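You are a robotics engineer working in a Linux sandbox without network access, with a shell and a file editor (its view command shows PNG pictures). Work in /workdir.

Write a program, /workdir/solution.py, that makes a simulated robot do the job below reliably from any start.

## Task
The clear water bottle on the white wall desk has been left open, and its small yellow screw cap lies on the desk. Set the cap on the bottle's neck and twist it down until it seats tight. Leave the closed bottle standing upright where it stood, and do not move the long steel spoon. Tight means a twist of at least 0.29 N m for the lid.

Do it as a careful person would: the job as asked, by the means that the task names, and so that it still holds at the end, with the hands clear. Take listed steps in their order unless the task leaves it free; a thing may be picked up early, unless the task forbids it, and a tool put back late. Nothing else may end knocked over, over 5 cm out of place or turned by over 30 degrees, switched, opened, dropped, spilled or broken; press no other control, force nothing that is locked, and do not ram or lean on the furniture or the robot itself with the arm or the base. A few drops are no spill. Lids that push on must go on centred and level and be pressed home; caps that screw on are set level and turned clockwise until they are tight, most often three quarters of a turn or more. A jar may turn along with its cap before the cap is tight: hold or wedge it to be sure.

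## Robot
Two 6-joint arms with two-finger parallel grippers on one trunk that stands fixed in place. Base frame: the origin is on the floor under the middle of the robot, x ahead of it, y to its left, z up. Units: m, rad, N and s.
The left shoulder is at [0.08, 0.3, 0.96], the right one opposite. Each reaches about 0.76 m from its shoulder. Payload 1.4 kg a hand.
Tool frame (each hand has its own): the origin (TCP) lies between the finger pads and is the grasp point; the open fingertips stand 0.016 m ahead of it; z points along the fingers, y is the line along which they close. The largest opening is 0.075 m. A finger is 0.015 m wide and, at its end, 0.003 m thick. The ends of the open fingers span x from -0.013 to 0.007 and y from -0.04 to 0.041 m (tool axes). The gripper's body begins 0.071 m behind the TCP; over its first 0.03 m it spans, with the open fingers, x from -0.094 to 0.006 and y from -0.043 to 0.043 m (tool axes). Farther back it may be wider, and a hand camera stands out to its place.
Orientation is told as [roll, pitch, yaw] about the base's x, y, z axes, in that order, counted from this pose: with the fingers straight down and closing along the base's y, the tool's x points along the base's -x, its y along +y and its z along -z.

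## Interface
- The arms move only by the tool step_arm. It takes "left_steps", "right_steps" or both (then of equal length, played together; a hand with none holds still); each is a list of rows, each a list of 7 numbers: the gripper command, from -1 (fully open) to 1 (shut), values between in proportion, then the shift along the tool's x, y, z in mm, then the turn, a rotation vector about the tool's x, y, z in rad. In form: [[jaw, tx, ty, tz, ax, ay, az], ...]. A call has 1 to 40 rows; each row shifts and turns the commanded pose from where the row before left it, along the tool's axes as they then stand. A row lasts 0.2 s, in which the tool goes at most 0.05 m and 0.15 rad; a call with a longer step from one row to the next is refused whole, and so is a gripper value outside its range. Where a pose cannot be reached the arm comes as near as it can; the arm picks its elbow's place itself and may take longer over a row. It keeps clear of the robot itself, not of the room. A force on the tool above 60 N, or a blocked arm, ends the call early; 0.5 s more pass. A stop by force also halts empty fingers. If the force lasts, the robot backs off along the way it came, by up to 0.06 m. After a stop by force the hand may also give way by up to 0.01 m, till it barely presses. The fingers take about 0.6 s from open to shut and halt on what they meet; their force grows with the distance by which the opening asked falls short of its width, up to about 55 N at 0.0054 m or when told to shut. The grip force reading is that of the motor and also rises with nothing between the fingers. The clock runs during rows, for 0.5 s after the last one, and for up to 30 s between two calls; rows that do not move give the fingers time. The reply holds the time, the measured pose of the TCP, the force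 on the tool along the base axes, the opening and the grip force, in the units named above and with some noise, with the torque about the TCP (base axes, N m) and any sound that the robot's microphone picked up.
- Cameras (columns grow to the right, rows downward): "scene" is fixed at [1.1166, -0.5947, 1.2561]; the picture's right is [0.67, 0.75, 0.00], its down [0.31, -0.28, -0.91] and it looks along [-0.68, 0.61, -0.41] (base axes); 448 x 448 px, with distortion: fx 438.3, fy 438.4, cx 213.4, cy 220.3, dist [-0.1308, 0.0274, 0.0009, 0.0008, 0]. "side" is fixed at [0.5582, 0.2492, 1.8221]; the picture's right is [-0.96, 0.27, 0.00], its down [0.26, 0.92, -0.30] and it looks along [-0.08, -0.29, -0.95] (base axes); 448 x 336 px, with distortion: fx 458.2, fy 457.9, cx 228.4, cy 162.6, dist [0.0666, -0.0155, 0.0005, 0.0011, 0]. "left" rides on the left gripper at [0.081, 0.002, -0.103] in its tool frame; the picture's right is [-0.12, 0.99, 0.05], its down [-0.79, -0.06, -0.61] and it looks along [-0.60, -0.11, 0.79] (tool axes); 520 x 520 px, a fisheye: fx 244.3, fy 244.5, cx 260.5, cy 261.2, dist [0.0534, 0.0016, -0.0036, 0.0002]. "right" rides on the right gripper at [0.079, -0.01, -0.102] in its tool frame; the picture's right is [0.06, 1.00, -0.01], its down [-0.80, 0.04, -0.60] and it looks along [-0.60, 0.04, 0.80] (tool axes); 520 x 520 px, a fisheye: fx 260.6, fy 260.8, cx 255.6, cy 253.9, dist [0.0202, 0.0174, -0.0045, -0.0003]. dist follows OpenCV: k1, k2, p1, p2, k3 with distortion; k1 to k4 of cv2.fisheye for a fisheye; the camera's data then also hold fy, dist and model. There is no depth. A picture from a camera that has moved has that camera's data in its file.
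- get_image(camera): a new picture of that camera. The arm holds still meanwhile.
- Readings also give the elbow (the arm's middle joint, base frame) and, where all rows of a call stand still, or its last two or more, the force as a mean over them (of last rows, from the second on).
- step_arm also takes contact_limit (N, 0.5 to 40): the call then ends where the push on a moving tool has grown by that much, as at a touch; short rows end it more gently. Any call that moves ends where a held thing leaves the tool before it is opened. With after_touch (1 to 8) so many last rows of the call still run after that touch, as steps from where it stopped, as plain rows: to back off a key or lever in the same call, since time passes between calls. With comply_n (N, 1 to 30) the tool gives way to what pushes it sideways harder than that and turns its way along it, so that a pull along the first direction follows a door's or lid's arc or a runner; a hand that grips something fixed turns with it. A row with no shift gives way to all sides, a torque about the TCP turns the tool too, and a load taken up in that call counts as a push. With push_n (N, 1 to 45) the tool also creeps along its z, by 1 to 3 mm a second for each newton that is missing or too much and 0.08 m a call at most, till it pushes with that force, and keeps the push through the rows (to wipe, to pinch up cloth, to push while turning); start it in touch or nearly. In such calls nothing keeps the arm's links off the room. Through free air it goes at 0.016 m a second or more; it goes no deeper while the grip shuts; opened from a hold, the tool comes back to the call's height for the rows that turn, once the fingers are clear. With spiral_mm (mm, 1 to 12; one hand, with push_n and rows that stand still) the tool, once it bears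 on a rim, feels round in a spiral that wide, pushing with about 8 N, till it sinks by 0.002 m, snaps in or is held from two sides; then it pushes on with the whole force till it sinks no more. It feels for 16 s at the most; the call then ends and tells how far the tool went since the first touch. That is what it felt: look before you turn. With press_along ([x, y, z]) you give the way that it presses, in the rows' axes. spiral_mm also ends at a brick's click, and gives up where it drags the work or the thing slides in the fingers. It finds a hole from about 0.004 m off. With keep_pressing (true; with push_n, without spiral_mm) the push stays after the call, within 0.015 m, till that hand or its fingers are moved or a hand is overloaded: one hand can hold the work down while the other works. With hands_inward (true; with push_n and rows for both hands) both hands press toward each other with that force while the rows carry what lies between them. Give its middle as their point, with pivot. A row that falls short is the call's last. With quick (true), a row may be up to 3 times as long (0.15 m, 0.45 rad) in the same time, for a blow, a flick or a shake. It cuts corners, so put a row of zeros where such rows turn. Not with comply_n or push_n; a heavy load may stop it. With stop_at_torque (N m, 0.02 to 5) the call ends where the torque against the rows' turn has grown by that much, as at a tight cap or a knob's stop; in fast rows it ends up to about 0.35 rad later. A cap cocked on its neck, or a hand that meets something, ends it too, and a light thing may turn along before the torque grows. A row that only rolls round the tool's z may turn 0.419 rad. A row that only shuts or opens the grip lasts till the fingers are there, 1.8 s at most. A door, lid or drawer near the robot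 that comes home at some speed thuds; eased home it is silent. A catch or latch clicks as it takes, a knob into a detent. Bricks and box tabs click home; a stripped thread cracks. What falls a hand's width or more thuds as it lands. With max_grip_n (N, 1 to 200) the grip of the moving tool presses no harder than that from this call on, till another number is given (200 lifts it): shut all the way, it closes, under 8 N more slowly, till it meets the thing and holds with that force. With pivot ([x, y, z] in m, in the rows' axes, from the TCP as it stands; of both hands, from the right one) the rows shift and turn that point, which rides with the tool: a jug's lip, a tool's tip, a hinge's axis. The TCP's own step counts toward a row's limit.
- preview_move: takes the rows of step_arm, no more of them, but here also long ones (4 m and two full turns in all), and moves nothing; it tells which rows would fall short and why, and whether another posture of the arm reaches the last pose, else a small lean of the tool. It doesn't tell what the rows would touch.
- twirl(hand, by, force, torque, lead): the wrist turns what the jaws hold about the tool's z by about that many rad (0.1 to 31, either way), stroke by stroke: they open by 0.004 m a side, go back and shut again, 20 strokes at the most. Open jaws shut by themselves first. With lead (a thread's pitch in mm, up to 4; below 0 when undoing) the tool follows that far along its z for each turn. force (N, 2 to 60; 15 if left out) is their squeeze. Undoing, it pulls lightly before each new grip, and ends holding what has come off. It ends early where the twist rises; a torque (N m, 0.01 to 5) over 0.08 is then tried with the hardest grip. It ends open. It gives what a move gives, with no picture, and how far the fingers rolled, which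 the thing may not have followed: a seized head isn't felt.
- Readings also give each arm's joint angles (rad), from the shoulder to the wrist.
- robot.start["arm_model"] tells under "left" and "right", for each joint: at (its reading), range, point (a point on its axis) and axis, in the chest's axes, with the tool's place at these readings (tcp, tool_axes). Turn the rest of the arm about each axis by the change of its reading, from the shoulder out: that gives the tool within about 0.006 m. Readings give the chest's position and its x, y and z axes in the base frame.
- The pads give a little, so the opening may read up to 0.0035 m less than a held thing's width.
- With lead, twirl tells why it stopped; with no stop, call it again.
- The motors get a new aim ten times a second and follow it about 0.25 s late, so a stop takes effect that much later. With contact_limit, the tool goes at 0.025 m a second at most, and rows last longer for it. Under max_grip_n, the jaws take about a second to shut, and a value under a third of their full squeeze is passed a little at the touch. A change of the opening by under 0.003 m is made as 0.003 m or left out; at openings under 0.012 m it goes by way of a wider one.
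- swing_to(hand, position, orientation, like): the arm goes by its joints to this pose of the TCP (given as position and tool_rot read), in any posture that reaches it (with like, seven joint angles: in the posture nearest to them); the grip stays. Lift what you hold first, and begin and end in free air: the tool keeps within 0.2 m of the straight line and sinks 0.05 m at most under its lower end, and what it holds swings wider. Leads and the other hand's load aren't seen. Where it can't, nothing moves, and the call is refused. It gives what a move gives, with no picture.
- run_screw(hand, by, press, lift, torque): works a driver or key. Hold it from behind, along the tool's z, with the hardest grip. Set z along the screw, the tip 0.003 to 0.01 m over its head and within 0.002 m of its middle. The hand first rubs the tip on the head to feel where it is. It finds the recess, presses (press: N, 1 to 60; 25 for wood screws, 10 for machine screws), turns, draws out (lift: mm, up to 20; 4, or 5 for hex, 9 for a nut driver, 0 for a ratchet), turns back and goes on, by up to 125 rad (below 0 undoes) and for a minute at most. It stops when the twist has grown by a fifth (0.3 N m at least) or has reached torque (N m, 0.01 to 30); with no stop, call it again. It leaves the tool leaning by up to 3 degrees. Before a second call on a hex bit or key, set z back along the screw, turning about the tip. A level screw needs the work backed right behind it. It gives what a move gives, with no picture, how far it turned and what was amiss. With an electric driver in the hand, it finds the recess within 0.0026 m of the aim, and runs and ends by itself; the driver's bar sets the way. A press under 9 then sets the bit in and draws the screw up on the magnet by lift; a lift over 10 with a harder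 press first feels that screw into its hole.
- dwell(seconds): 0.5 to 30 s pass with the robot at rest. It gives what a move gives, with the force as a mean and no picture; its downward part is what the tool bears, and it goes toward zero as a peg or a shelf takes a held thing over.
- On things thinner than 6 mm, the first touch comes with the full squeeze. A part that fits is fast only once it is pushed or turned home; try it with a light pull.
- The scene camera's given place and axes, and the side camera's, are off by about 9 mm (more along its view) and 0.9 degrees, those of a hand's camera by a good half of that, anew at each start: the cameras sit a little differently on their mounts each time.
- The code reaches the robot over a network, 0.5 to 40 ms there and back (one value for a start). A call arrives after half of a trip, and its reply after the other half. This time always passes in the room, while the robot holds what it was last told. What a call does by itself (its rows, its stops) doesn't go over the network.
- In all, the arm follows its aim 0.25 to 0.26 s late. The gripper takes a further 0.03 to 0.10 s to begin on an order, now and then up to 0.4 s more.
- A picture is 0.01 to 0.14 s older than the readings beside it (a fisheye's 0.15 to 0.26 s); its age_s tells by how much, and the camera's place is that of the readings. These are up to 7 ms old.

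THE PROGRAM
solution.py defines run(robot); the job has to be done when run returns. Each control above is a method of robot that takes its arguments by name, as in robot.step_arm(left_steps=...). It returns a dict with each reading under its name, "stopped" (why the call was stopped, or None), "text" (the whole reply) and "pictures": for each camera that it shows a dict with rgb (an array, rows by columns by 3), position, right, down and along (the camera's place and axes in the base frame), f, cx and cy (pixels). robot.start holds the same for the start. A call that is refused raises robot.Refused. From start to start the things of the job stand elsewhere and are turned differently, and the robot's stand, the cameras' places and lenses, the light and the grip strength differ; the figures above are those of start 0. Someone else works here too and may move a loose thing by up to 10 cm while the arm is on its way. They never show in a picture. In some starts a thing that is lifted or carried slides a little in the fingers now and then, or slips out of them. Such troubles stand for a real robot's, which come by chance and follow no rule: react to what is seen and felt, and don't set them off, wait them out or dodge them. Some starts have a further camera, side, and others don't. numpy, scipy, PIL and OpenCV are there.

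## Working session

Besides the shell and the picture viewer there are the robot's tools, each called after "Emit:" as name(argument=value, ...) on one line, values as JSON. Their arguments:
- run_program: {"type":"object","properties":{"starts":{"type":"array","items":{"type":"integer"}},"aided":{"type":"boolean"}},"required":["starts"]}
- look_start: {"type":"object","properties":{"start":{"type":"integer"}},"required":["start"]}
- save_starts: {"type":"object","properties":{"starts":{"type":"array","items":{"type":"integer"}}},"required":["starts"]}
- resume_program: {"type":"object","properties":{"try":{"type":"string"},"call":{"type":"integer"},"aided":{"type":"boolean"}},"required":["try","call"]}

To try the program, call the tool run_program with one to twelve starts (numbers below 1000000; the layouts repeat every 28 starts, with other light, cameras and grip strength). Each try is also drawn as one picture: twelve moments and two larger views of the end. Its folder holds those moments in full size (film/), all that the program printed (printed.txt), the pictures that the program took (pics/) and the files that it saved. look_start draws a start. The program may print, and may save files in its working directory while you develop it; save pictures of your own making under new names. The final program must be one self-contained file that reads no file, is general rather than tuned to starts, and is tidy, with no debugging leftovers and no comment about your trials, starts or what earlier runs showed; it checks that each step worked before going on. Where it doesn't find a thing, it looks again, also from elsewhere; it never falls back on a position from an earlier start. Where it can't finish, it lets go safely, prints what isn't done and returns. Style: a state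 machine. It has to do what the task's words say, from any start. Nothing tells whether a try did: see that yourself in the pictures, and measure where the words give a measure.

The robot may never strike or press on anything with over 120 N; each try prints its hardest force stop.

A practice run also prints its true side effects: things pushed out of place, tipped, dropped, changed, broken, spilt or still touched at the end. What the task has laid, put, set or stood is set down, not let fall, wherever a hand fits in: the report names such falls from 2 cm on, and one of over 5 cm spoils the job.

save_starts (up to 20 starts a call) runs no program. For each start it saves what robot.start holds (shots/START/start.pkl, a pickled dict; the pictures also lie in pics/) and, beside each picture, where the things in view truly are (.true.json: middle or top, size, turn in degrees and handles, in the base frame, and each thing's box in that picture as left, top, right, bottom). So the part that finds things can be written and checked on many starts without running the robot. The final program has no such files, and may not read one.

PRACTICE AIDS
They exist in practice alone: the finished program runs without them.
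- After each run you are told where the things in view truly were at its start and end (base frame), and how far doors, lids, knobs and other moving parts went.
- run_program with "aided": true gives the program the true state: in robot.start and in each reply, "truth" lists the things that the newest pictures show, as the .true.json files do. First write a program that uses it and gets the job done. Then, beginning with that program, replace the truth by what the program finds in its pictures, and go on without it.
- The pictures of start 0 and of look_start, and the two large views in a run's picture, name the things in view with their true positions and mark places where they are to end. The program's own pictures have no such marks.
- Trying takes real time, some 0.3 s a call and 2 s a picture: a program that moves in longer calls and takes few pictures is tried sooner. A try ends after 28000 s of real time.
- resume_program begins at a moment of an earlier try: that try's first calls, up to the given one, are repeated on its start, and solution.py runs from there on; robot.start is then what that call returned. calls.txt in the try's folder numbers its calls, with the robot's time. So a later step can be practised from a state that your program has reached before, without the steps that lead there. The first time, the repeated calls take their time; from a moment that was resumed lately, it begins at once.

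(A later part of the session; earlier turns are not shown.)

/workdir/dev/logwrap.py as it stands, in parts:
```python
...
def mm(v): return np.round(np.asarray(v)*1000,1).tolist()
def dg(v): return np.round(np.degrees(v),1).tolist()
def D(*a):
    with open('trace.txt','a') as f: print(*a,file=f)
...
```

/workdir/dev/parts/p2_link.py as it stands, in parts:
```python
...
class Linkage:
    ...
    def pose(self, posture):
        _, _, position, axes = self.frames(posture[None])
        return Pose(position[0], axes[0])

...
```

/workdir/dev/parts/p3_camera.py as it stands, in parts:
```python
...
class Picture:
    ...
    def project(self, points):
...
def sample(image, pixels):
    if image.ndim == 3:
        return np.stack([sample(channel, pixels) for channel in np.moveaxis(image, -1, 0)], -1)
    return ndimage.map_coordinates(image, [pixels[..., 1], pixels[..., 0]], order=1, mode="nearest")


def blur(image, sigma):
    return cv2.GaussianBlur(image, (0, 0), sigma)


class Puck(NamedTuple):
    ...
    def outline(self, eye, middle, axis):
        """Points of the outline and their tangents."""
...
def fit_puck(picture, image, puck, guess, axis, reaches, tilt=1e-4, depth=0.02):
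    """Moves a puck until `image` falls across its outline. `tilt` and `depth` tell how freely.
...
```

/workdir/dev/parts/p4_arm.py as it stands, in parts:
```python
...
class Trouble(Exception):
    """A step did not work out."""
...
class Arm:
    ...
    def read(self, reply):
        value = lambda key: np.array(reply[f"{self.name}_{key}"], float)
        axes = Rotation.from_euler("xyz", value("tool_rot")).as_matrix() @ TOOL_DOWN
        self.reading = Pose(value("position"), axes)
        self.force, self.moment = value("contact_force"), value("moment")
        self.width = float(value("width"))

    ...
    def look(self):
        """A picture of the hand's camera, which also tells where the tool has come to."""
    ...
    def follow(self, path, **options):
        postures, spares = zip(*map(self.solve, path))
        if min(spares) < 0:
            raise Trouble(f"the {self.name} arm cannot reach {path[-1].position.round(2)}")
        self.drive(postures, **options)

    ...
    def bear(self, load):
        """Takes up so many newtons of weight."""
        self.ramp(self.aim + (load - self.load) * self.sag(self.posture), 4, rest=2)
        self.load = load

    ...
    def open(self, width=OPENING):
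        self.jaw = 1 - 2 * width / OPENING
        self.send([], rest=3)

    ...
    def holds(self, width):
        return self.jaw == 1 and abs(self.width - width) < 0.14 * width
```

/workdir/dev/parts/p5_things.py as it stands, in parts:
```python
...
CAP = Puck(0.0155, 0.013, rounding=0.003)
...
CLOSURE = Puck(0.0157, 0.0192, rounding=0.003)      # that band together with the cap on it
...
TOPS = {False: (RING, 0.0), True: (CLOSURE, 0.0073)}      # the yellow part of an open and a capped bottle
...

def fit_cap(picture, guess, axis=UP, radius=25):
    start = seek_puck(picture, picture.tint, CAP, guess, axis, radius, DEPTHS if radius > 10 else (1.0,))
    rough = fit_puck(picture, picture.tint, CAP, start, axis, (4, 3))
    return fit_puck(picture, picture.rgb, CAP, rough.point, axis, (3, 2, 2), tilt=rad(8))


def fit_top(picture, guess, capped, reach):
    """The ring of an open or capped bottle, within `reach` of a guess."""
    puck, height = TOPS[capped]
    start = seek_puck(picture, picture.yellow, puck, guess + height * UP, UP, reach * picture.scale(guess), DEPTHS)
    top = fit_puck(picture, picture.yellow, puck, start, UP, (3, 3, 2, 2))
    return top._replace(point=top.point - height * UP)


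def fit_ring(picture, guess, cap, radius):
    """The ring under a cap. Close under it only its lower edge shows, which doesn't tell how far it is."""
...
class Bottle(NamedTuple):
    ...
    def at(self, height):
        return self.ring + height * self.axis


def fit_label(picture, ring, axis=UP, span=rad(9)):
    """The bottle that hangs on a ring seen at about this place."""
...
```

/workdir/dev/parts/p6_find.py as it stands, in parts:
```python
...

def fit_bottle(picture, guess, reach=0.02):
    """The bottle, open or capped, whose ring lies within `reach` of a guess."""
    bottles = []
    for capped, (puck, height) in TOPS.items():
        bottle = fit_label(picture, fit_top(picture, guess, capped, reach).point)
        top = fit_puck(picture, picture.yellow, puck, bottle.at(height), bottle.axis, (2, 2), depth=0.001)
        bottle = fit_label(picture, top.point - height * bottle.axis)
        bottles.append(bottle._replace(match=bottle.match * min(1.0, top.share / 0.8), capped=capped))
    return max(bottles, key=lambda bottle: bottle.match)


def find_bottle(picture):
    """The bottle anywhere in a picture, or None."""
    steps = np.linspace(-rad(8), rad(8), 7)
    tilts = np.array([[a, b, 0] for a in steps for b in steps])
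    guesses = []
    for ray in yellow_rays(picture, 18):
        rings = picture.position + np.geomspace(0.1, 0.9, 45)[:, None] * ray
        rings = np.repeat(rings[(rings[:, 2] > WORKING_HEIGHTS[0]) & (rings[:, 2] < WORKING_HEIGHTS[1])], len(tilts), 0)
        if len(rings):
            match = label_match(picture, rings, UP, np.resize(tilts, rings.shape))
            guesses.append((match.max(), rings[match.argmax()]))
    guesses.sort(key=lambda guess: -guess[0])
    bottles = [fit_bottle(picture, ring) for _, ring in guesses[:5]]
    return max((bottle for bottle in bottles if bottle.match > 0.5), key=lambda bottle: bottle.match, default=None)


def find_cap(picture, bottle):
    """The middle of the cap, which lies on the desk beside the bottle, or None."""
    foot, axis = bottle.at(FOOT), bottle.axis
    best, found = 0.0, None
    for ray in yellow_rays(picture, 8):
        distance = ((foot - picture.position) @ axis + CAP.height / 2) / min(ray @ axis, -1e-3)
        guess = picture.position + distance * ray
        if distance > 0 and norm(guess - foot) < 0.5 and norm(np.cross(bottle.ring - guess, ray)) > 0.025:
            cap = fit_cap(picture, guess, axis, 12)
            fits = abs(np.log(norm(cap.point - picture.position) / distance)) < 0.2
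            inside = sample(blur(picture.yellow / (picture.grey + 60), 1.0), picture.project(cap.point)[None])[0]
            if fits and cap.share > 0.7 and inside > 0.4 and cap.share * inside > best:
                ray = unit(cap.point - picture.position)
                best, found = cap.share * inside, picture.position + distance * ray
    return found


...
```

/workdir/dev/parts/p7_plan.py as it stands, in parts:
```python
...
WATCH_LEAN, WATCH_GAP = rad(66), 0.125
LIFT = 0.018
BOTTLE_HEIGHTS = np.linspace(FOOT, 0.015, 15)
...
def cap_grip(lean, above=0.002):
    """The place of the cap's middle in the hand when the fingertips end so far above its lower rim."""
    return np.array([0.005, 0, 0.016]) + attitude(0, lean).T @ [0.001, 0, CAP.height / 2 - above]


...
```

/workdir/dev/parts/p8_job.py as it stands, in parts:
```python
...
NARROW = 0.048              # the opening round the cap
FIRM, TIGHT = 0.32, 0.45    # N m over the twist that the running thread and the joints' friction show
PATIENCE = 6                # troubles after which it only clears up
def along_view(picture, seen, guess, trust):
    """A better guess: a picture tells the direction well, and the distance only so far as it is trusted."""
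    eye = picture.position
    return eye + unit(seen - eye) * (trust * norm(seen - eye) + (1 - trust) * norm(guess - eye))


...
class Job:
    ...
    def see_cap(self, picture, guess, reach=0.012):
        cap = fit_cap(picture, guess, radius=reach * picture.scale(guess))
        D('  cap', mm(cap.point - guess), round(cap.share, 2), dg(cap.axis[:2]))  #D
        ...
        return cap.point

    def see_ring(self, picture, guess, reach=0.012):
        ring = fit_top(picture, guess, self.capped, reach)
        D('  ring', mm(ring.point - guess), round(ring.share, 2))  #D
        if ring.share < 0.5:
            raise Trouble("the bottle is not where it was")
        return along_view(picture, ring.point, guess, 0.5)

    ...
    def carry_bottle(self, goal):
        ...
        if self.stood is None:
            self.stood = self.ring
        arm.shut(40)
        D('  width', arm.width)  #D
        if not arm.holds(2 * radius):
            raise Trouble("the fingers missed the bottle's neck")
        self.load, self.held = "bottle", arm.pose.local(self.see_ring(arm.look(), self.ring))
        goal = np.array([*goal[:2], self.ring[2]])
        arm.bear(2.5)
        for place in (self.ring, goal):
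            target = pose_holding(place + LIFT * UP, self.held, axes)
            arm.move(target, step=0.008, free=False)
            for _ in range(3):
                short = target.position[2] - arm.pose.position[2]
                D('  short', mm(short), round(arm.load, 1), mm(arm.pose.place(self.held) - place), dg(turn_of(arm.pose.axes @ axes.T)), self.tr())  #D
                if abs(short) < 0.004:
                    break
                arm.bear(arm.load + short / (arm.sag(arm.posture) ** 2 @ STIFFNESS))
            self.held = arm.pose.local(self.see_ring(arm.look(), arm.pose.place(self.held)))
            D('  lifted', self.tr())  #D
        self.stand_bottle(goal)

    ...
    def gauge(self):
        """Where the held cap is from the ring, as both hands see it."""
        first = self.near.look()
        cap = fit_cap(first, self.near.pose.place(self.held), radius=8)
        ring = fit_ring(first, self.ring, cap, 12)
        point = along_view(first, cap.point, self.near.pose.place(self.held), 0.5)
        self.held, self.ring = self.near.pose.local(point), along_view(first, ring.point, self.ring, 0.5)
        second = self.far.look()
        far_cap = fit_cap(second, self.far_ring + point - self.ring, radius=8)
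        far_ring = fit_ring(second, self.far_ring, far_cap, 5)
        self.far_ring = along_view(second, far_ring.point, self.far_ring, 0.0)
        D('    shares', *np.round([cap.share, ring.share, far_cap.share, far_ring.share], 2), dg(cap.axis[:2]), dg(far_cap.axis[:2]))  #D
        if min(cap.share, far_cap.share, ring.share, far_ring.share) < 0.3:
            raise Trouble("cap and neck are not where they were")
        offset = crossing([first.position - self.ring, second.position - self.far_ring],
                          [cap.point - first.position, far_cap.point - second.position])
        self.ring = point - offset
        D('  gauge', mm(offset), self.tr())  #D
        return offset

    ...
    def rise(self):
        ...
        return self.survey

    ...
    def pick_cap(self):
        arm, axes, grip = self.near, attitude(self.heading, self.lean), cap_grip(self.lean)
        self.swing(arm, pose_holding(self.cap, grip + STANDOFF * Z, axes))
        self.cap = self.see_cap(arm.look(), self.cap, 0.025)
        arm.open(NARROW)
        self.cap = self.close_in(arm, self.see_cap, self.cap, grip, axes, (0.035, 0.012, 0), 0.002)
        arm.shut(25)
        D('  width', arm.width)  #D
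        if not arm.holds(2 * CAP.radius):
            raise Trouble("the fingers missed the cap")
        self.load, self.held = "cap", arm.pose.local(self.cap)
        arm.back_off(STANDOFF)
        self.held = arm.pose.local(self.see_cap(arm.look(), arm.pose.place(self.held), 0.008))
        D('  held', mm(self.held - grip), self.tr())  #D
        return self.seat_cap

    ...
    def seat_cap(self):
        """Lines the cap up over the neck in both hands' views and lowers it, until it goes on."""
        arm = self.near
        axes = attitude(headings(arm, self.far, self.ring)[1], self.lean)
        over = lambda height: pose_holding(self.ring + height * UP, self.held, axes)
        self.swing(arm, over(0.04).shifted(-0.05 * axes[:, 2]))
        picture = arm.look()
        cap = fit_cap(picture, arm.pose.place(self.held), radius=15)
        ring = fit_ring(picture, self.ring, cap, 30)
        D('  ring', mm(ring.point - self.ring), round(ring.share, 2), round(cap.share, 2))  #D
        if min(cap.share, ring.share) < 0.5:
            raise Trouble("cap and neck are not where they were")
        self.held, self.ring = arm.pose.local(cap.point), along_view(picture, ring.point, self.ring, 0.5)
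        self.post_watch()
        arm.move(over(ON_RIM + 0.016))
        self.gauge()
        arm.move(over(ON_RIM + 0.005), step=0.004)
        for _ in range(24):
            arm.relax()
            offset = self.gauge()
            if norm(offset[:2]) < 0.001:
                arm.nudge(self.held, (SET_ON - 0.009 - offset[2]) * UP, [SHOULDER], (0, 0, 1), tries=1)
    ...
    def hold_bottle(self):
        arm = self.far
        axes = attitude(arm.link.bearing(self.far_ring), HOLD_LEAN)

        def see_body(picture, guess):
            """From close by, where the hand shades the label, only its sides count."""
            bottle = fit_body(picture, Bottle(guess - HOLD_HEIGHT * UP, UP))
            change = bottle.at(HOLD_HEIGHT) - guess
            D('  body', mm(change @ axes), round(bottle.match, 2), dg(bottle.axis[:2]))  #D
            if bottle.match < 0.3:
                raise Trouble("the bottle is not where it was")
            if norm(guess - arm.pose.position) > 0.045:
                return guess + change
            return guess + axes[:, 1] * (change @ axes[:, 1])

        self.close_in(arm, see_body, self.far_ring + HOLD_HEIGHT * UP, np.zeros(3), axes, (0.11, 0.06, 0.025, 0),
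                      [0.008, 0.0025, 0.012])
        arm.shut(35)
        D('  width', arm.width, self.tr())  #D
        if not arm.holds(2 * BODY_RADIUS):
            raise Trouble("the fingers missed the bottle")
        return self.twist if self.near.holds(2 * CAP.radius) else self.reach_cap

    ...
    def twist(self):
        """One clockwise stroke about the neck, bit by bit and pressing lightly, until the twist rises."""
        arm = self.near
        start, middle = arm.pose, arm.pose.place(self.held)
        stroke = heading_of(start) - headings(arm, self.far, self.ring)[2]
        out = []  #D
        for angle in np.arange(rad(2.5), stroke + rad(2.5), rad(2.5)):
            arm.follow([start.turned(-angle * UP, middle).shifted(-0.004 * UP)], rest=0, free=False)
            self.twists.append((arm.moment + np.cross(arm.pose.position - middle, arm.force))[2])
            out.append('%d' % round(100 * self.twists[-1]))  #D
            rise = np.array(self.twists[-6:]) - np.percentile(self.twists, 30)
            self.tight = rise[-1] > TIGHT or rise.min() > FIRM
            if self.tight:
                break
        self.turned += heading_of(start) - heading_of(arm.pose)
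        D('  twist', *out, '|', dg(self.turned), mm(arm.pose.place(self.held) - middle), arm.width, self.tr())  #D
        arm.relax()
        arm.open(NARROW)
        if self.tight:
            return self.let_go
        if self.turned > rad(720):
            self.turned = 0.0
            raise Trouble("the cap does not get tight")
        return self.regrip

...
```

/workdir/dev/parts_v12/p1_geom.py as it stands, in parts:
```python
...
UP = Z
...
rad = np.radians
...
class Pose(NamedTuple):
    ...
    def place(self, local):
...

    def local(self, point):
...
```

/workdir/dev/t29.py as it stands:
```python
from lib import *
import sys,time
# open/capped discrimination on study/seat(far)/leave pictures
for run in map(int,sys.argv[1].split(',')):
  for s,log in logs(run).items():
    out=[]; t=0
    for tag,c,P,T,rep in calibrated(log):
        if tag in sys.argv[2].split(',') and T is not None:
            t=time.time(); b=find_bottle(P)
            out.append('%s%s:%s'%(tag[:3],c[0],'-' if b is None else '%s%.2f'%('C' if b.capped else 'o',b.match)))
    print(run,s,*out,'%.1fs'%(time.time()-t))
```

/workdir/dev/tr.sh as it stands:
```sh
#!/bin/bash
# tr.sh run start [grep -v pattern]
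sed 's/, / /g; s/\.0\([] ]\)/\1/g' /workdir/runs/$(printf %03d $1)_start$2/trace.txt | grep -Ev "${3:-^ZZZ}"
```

```bash
cd /workdir/dev && python - <<'EOF'
def sub(path, old, new):
    s=open(path).read(); assert s.count(old)==1,(path,old,s.count(old)); open(path,'w').write(s.replace(old,new))
p='parts/p5_things.py'
sub(p,'''def fit_cap(picture''','''def yellowness(picture, puck, middle):
    """The usual tint within a puck's outline."""
    rim = puck.outline(picture.position, middle, UP)[0] - middle
    return np.median(sample(picture.tint, picture.project(middle + np.linspace(0.2, 0.8, 4)[:, None, None] * rim)))


def fit_cap(picture''')
p='parts/p6_find.py'
s=open(p).read()
a=s.index('def fit_bottle('); b=s.index('def find_bottle(')
s=s[:a]+'''def fit_bottle(picture, guess, reach=0.02):
    """The bottle, open or capped, whose ring lies within `reach` of a guess."""
    top = fit_top(picture, guess, True, reach)
    capped = bool(top.share * yellowness(picture, CLOSURE, top.point + TOPS[True][1] * UP) > 45)
    puck, height = TOPS[capped]
    bottle = fit_label(picture, (top if capped else fit_top(picture, guess, False, reach)).point)
    top = fit_puck(picture, picture.yellow, puck, bottle.at(height), bottle.axis, (2, 2), depth=0.001)
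    bottle = fit_label(picture, top.point - height * bottle.axis)
    return bottle._replace(match=bottle.match * min(1.0, top.share / 0.8), capped=capped)


'''+s[b:]
open(p,'w').write(s)
sub(p,'''            inside = sample(blur(picture.yellow / (picture.grey + 60), 1.0), picture.project(cap.point)[None])[0]
            if fits and cap.share > 0.7 and inside > 0.4 and''','''            inside = yellowness(picture, CAP, cap.point)
            if fits and cap.share > 0.7 and inside > 55 and''')
sub('parts/p7_plan.py','LIFT = 0.018','LIFT = 0.016')
p='parts/p8_job.py'
sub(p,'FIRM, TIGHT = 0.32, 0.45','FIRM, TIGHT = 0.35, 0.55')
sub(p,'arm.bear(2.5)','arm.bear(3.4)')
sub(p,'''                if abs(short) < 0.004:
                    break
                arm.bear(arm.load + short /''','''                if abs(short) < 0.005:
                    break
                arm.bear(arm.load + 0.7 * short /''')
sub(p,'''        point = along_view(first, cap.point, self.near.pose.place(self.held), 0.5)
        self.held, self.ring = self.near.pose.local(point), along_view(first, ring.point, self.ring, 0.5)
''','''        point = along_view(first, cap.point, self.near.pose.place(self.held), 0.2)
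        self.ring = along_view(first, ring.point, self.ring, 0.5)
''')
sub(p,'''        self.ring = point - offset
''','''        self.ring = 0.3 * self.ring + 0.7 * (point - offset)
        self.held = self.near.pose.local(self.ring + offset)
''')
sub(p,'''        self.held = arm.pose.local(self.see_cap(arm.look(), arm.pose.place(self.held), 0.008))
        D('  held', mm(self.held - grip), self.tr())  #D
''','''        self.see_held(arm.look())
        D('  held', mm(self.held - grip), self.tr())  #D
''')
sub(p,'''        cap = fit_cap(picture, arm.pose.place(self.held), radius=15)
        ring = fit_ring(picture, self.ring, cap, 30)
        D('  ring', mm(ring.point - self.ring), round(ring.share, 2), round(cap.share, 2))  #D
        if min(cap.share, ring.share) < 0.5:
            raise Trouble("cap and neck are not where they were")
        self.held, self.ring = arm.pose.local(cap.point), along_view(picture, ring.point, self.ring, 0.5)
''','''        ring = fit_ring(picture, self.ring, self.see_held(picture), 30)
        D('  ring', mm(ring.point - self.ring), round(ring.share, 2))  #D
        if ring.share < 0.5:
            raise Trouble("the bottle is not where it was")
        self.ring = along_view(picture, ring.point, self.ring, 0.5)
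''')
sub(p,'''        cap = fit_cap(first, self.near.pose.place(self.held), radius=8)
        ring = fit_ring(first, self.ring, cap, 12)
        point = along_view(first, cap.point, self.near.pose.place(self.held), 0.2)
        self.ring =''','''        cap = self.see_held(first)
        ring = fit_ring(first, self.ring, cap, 12)
        point = self.near.pose.place(self.held)
        self.ring =''')
sub(p,'if min(cap.share, far_cap.share,','if min(far_cap.share,')
sub(p,'''    def see_ring(self''','''    def see_held(self, picture):
        """Checks that the cap is in the fingers, and follows it where it slides."""
        guess = self.near.pose.place(self.held)
        cap = fit_cap(picture, guess, radius=10)
        D('    in hand', mm(self.near.pose.local(cap.point) - cap_grip(self.lean)), round(cap.share, 2), dg(cap.axis[:2]), self.near.width)  #D
        if cap.share < 0.5 or not self.near.holds(2 * CAP.radius):
            raise Trouble("the cap is not in the fingers as it was")
        self.held = self.near.pose.local(along_view(picture, cap.point, guess, 0.2))
        return cap

    def see_ring(self''')
sub(p,'return guess + axes[:, 1] * (change @ axes[:, 1])','return guess + 0.6 * axes[:, 1] * (change @ axes[:, 1])')
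sub(p,'[0.008, 0.0025, 0.012]','[0.008, 0.003, 0.012]')
sub(p,'''        for angle in np.arange(rad(2.5), stroke + rad(2.5), rad(2.5)):
            arm.follow(''','''        angle, rise = 0.0, [0.0]
        while angle < stroke and not self.tight:
            angle += rad(2.5 if rise[-1] < 0.25 else 1.25)
            arm.follow(''')
sub(p,'''self.twists[-6:]) - np.percentile(self.twists, 30)
            self.tight = rise[-1] > TIGHT or rise.min() > FIRM
            if self.tight:
                break
''','''self.twists[-10:]) - np.percentile(self.twists, 30)
            self.tight = rise[-1] > TIGHT or rise.min() > FIRM
''')
EOF
./build.sh; python t29.py 14 survey,study,leave,resume; cat t25.py | head -30
```

```text
1397 ../solution.py
14 3 surl:o0.73 surr:o0.53 surl:o0.72 surl:o0.74 stul:o0.70 stul:C0.73 leal:C0.72 lear:- 1.2s
14 7 surl:o0.72 surr:o0.65 surl:o0.80 surl:o0.66 stul:o0.78 stul:o0.77 stul:C0.83 surl:C0.78 surr:C0.55 surl:C0.84 surl:C0.69 stul:C0.79 resr:C0.59 stul:C0.81 stul:C0.81 leal:C0.72 lear:C0.62 1.3s
14 23 surl:o0.64 surr:- surl:o0.67 surl:o0.55 stul:o0.79 surl:o0.67 surr:- surl:o0.69 surl:o0.56 stul:o0.83 stul:o0.74 stul:C0.76 stul:C0.81 leal:C0.67 lear:- 1.4s
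14 24 surl:o0.63 surr:o0.50 surr:o0.57 surr:- stur:o0.56 stur:C0.55 lear:- leal:C0.68 1.2s
from lib import *
import sys
ims=[];lab=[]
run=int(sys.argv[1])
for s,log in logs(run).items():
    B=truth0(log,'water bottle');C=truth0(log,'lid'); out=[]; U=np.zeros(CELLS.shape[:2]); 
    for tag,c,P,T,rep in calibrated(log):
        if T is None or not tag.startswith('s'): continue
        b=find_bottle(P)
        if b is None: out.append('none'); continue
        cap=find_cap(P,b); Rt=tipping(b.axis)
        out.append('m%.2f '%b.match+('nocap' if cap is None else 'cap %s'%np.round(mm((cap-b.at(FOOT))@Rt-(C-B+UP*0.1065))).astype(int)[:2]))
        m=bare_desk(P,b,cap); U+=m
        if tag in('s0','surveyN','surveyF'):
            top=sample(P.rgb,P.project(b.at(FOOT)+CELLS@Rt.T))[...,::-1].astype(np.uint8).copy()
            top[m&~ndimage.binary_erosion(m)]=(0,0,255)
            ims.append(np.ascontiguousarray(top[::-1,::-1])); lab.append(f'{s} {tag} {c[0]}')
    ims.append(np.repeat(np.minimum(U*60+(U>0)*60,255)[::-1,::-1,None],3,2).astype(np.uint8)); lab.append(f'{s}')
    print(s,' | '.join(out))
mont(ims,7,'/workdir/m1.png',w=250,labels=lab)
```

Emit:
run_program(starts=[56,57,58,60,61,62,64,65,66,67,68,69], aided=true)

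```text
start 56: the program ran to its end; ended at 304 s after 250 calls; force stops 0; side effects: none; picture: runs/015_start56/film.png
truly, at the start (base frame, m): water bottle middle [0.511, 0.193, 0.843], turned 108.0 degrees; long spoon middle [0.779, -0.141, 0.739], turned 29.0 degrees; lid middle [0.656, 0.016, 0.743], turned -51.0 degrees
truly, at the end (base frame, m): water bottle middle [0.508, 0.191, 0.843], turned 107.0 degrees; long spoon middle [0.779, -0.141, 0.739], turned 29.0 degrees; lid middle [0.508, 0.191, 0.947], turned 24.0 degrees
truly, parts that move: cardboard box left flap turns from -90 (shut) to 60 (open) degrees: 34.9 at the start, 34.9 to 34.9 on the way, 34.9 at the end; hamper lid turns from 0 (shut) to 60 (open) degrees: -0 at the start, -0 to -0 on the way, -0 at the end
Done: the bottle is closed tight where it stood.

start 57: the program ran to its end; ended at 516 s after 338 calls; force stops 0; side effects: none; picture: runs/015_start57/film.png
truly, at the start (base frame, m): water bottle middle [0.715, 0.107, 0.839], turned 70.0 degrees; long spoon middle [0.762, -0.136, 0.734], turned 28.0 degrees; lid middle [0.64, 0.021, 0.739], turned -52.0 degrees
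truly, at the end (base frame, m): water bottle middle [0.723, 0.112, 0.839], turned 65.0 degrees; long spoon middle [0.762, -0.136, 0.734], turned 28.0 degrees; lid middle [0.723, 0.112, 0.942], turned -6.0 degrees
truly, parts that move: cardboard box left flap turns from -90 (shut) to 60 (open) degrees: 11.4 at the start, 11.4 to 11.4 on the way, 11.4 at the end; hamper lid turns from 0 (shut) to 60 (open) degrees: -0 at the start, -0 to -0 on the way, -0 at the end
Trouble: the left arm was stopped: stopped in row 6 (left hand): the held thing left the tool; the commanded pose is now the measured one
Trouble: the left arm was stopped: stopped in row 8 (left hand): the held thing left the tool; the commanded pose is now the measured one
Done: the bottle is closed tight where it stood.

start 58: the program ran to its end; ended at 354 s after 302 calls; force stops 0; side effects: none; picture: runs/015_start58/film.png
truly, at the start (base frame, m): water bottle middle [0.525, 0.261, 0.841], turned -39.0 degrees; long spoon middle [0.771, -0.002, 0.737], turned 38.0 degrees; lid middle [0.623, 0.132, 0.741], turned -42.0 degrees
truly, at the end (base frame, m): water bottle middle [0.525, 0.253, 0.841], turned -40.0 degrees; long spoon middle [0.771, -0.002, 0.737], turned 38.0 degrees; lid middle [0.525, 0.253, 0.945], turned 26.0 degrees
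truly, parts that move: cardboard box left flap turns from -90 (shut) to 60 (open) degrees: 35.6 at the start, 35.6 to 35.6 on the way, 35.6 at the end; hamper lid turns from 0 (shut) to 60 (open) degrees: -0 at the start, -0 to -0 on the way, -0 at the end
Done: the bottle is closed tight where it stood.

start 60: the program ran to its end; ended at 397 s after 335 calls; force stops 0; side effects: none; picture: runs/015_start60/film.png
truly, at the start (base frame, m): water bottle middle [0.478, 0.316, 0.841], turned -68.0 degrees; long spoon middle [0.792, 0.018, 0.737], turned 39.0 degrees
truly, at the end (base frame, m): water bottle middle [0.481, 0.316, 0.841], turned -75.0 degrees; long spoon middle [0.792, 0.018, 0.737], turned 39.0 degrees; lid middle [0.481, 0.316, 0.945], turned 26.0 degrees
truly, parts that move: cardboard box left flap turns from -90 (shut) to 60 (open) degrees: 50.7 at the start, 50.7 to 50.7 on the way, 50.7 at the end; hamper lid turns from 0 (shut) to 60 (open) degrees: -0 at the start, -0 to -0 on the way, -0 at the end
Done: the bottle is closed tight where it stood.

start 61: the program ran to its end; ended at 838 s after 677 calls; force stops 0; side effects: none; picture: runs/015_start61/film.png
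truly, at the start (base frame, m): water bottle middle [0.505, 0.233, 0.851], turned 64.0 degrees; long spoon middle [0.733, 0.01, 0.747], turned 40.0 degrees; lid middle [0.581, 0.14, 0.751], turned -40.0 degrees
truly, at the end (base frame, m): water bottle middle [0.497, 0.235, 0.851], turned 62.0 degrees; long spoon middle [0.733, 0.01, 0.747], turned 40.0 degrees; lid middle [0.497, 0.235, 0.955], turned 32.0 degrees
truly, parts that move: cardboard box left flap turns from -90 (shut) to 60 (open) degrees: 25.3 at the start, 25.3 to 25.3 on the way, 25.3 at the end; hamper lid turns from 0 (shut) to 60 (open) degrees: -0 at the start, -0 to -0 on the way, -0 at the end
Trouble: the cap does not go onto the neck
Trouble: the cap does not go onto the neck
Done: the bottle is closed tight where it stood.

start 62: the program ran to its end; ended at 389 s after 296 calls; force stops 0; side effects: none; picture: runs/015_start62/film.png
truly, at the start (base frame, m): water bottle middle [0.519, 0.048, 0.842], turned -4.0 degrees; long spoon middle [0.747, -0.066, 0.738], turned 34.0 degrees; lid middle [0.609, 0.079, 0.742], turned -46.0 degrees
truly, at the end (base frame, m): water bottle middle [0.524, 0.055, 0.842], turned -4.0 degrees; long spoon middle [0.747, -0.066, 0.738], turned 34.0 degrees; lid middle [0.524, 0.055, 0.946], turned -8.0 degrees
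truly, parts that move: cardboard box left flap turns from -90 (shut) to 60 (open) degrees: 20.9 at the start, 20.9 to 20.9 on the way, 20.9 at the end; hamper lid turns from 0 (shut) to 60 (open) degrees: -0 at the start, -0 to -0 on the way, -0 at the end
Done: the bottle is closed tight where it stood.

start 64: the program ran to its end; ended at 372 s after 302 calls; force stops 0; side effects: none; picture: runs/015_start64/film.png
truly, at the start (base frame, m): water bottle middle [0.584, 0.259, 0.846], turned -156.0 degrees; long spoon middle [0.769, 0.021, 0.742], turned 40.0 degrees; lid middle [0.616, 0.149, 0.746], turned -40.0 degrees
truly, at the end (base frame, m): water bottle middle [0.575, 0.262, 0.846], turned -157.0 degrees; long spoon middle [0.769, 0.021, 0.742], turned 40.0 degrees; lid middle [0.575, 0.262, 0.95], turned 30.0 degrees
truly, parts that move: cardboard box left flap turns from -90 (shut) to 60 (open) degrees: 15 at the start, 15 to 15 on the way, 15 at the end; hamper lid turns from 0 (shut) to 60 (open) degrees: -0 at the start, -0 to -0 on the way, -0 at the end
Done: the bottle is closed tight where it stood.

start 65: the program ran to its end; ended at 374 s after 258 calls; force stops 0; side effects: desk water/cap is still touched; picture: runs/015_start65/film.png
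truly, at the start (base frame, m): water bottle middle [0.65, 0.102, 0.842], turned 87.0 degrees; long spoon middle [0.699, -0.117, 0.737], turned 30.0 degrees; lid middle [0.572, 0.037, 0.742], turned -50.0 degrees
truly, at the end (base frame, m): water bottle middle [0.534, 0.178, 0.842], turned 61.0 degrees; long spoon middle [0.699, -0.117, 0.737], turned 30.0 degrees; lid middle [0.562, 0.176, 0.986], turned -99.0 degrees
truly, parts that move: cardboard box left flap turns from -90 (shut) to 60 (open) degrees: 50.8 at the start, 50.8 to 50.8 on the way, 50.8 at the end; hamper lid turns from 0 (shut) to 60 (open) degrees: -0 at the start, -0 to -0 on the way, -0 at the end
Trouble: cap and neck are not where they were
Trouble: the left arm finds no clear way to [0.37 0.27 1.08]
Trouble: the left arm finds no clear way to [0.37 0.27 1.08]
Not done: the cap is not on the bottle; the cap is not tight; the bottle is not back where it stood; the bottle was not seen standing at the end

start 66: the program ran to its end; ended at 465 s after 342 calls; force stops 0; side effects: none; picture: runs/015_start66/film.png
truly, at the start (base frame, m): water bottle middle [0.643, 0.192, 0.843], turned 120.0 degrees; long spoon middle [0.791, -0.087, 0.739], turned 32.0 degrees; lid middle [0.659, 0.063, 0.743], turned -48.0 degrees
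truly, at the end (base frame, m): water bottle middle [0.647, 0.192, 0.843], turned 120.0 degrees; long spoon middle [0.791, -0.087, 0.739], turned 32.0 degrees; lid middle [0.647, 0.192, 0.947], turned 8.0 degrees
truly, parts that move: cardboard box left flap turns from -90 (shut) to 60 (open) degrees: 42.1 at the start, 42.1 to 42.1 on the way, 42.1 at the end; hamper lid turns from 0 (shut) to 60 (open) degrees: -0 at the start, -0 to -0 on the way, -0 at the end
Trouble: the bottle is not where it was
Done: the bottle is closed tight where it stood.

start 67: the program ran to its end; ended at 404 s after 310 calls; force stops 0; side effects: none; picture: runs/015_start67/film.png
truly, at the start (base frame, m): water bottle middle [0.462, 0.267, 0.838], turned 13.0 degrees; long spoon middle [0.763, -0.031, 0.734], turned 35.0 degrees; lid middle [0.622, 0.111, 0.738], turned -45.0 degrees
truly, at the end (base frame, m): water bottle middle [0.437, 0.268, 0.838], turned 10.0 degrees; long spoon middle [0.763, -0.031, 0.734], turned 35.0 degrees; lid middle [0.437, 0.268, 0.942], turned 5.0 degrees
truly, parts that move: cardboard box left flap turns from -90 (shut) to 60 (open) degrees: 13.1 at the start, 13.1 to 13.1 on the way, 13.1 at the end; hamper lid turns from 0 (shut) to 60 (open) degrees: -0 at the start, -0 to -0 on the way, -0 at the end
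Trouble: cap and neck are not where they were
Done: the bottle is closed tight where it stood.

start 68: the program ran to its end; ended at 537 s after 392 calls; force stops 0; side effects: none; picture: runs/015_start68/film.png
truly, at the start (base frame, m): water bottle middle [0.49, 0.156, 0.839], turned 65.0 degrees; long spoon middle [0.783, -0.051, 0.735], turned 35.0 degrees; lid middle [0.643, 0.091, 0.739], turned -45.0 degrees
truly, at the end (base frame, m): water bottle middle [0.49, 0.158, 0.839], turned 62.0 degrees; long spoon middle [0.783, -0.051, 0.735], turned 35.0 degrees; lid middle [0.49, 0.158, 0.943], turned -35.0 degrees
truly, parts that move: cardboard box left flap turns from -90 (shut) to 60 (open) degrees: 39.9 at the start, 39.9 to 39.9 on the way, 39.9 at the end; hamper lid turns from 0 (shut) to 60 (open) degrees: -0 at the start, -0 to -0 on the way, -0 at the end
Trouble: the left arm was stopped: stopped in row 5 (left hand): the held thing left the tool; the commanded pose is now the measured one
Trouble: the left arm was stopped: stopped in row 6 (left hand): the held thing left the tool; the commanded pose is now the measured one
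Done: the bottle is closed tight where it stood.

start 69: the program ran to its end; ended at 383 s after 293 calls; force stops 0; side effects: none; picture: runs/015_start69/film.png
truly, at the start (base frame, m): water bottle middle [0.607, 0.134, 0.84], turned -72.0 degrees; long spoon middle [0.686, -0.064, 0.735], turned 36.0 degrees; lid middle [0.544, 0.076, 0.74], turned -44.0 degrees
truly, at the end (base frame, m): water bottle middle [0.615, 0.134, 0.84], turned -72.0 degrees; long spoon middle [0.686, -0.064, 0.735], turned 36.0 degrees; lid middle [0.615, 0.134, 0.943], turned 0.0 degrees
truly, parts that move: cardboard box left flap turns from -90 (shut) to 60 (open) degrees: 47.6 at the start, 47.6 to 47.6 on the way, 47.6 at the end; hamper lid turns from 0 (shut) to 60 (open) degrees: -0 at the start, -0 to -0 on the way, -0 at the end
Done: the bottle is closed tight where it stood.
```

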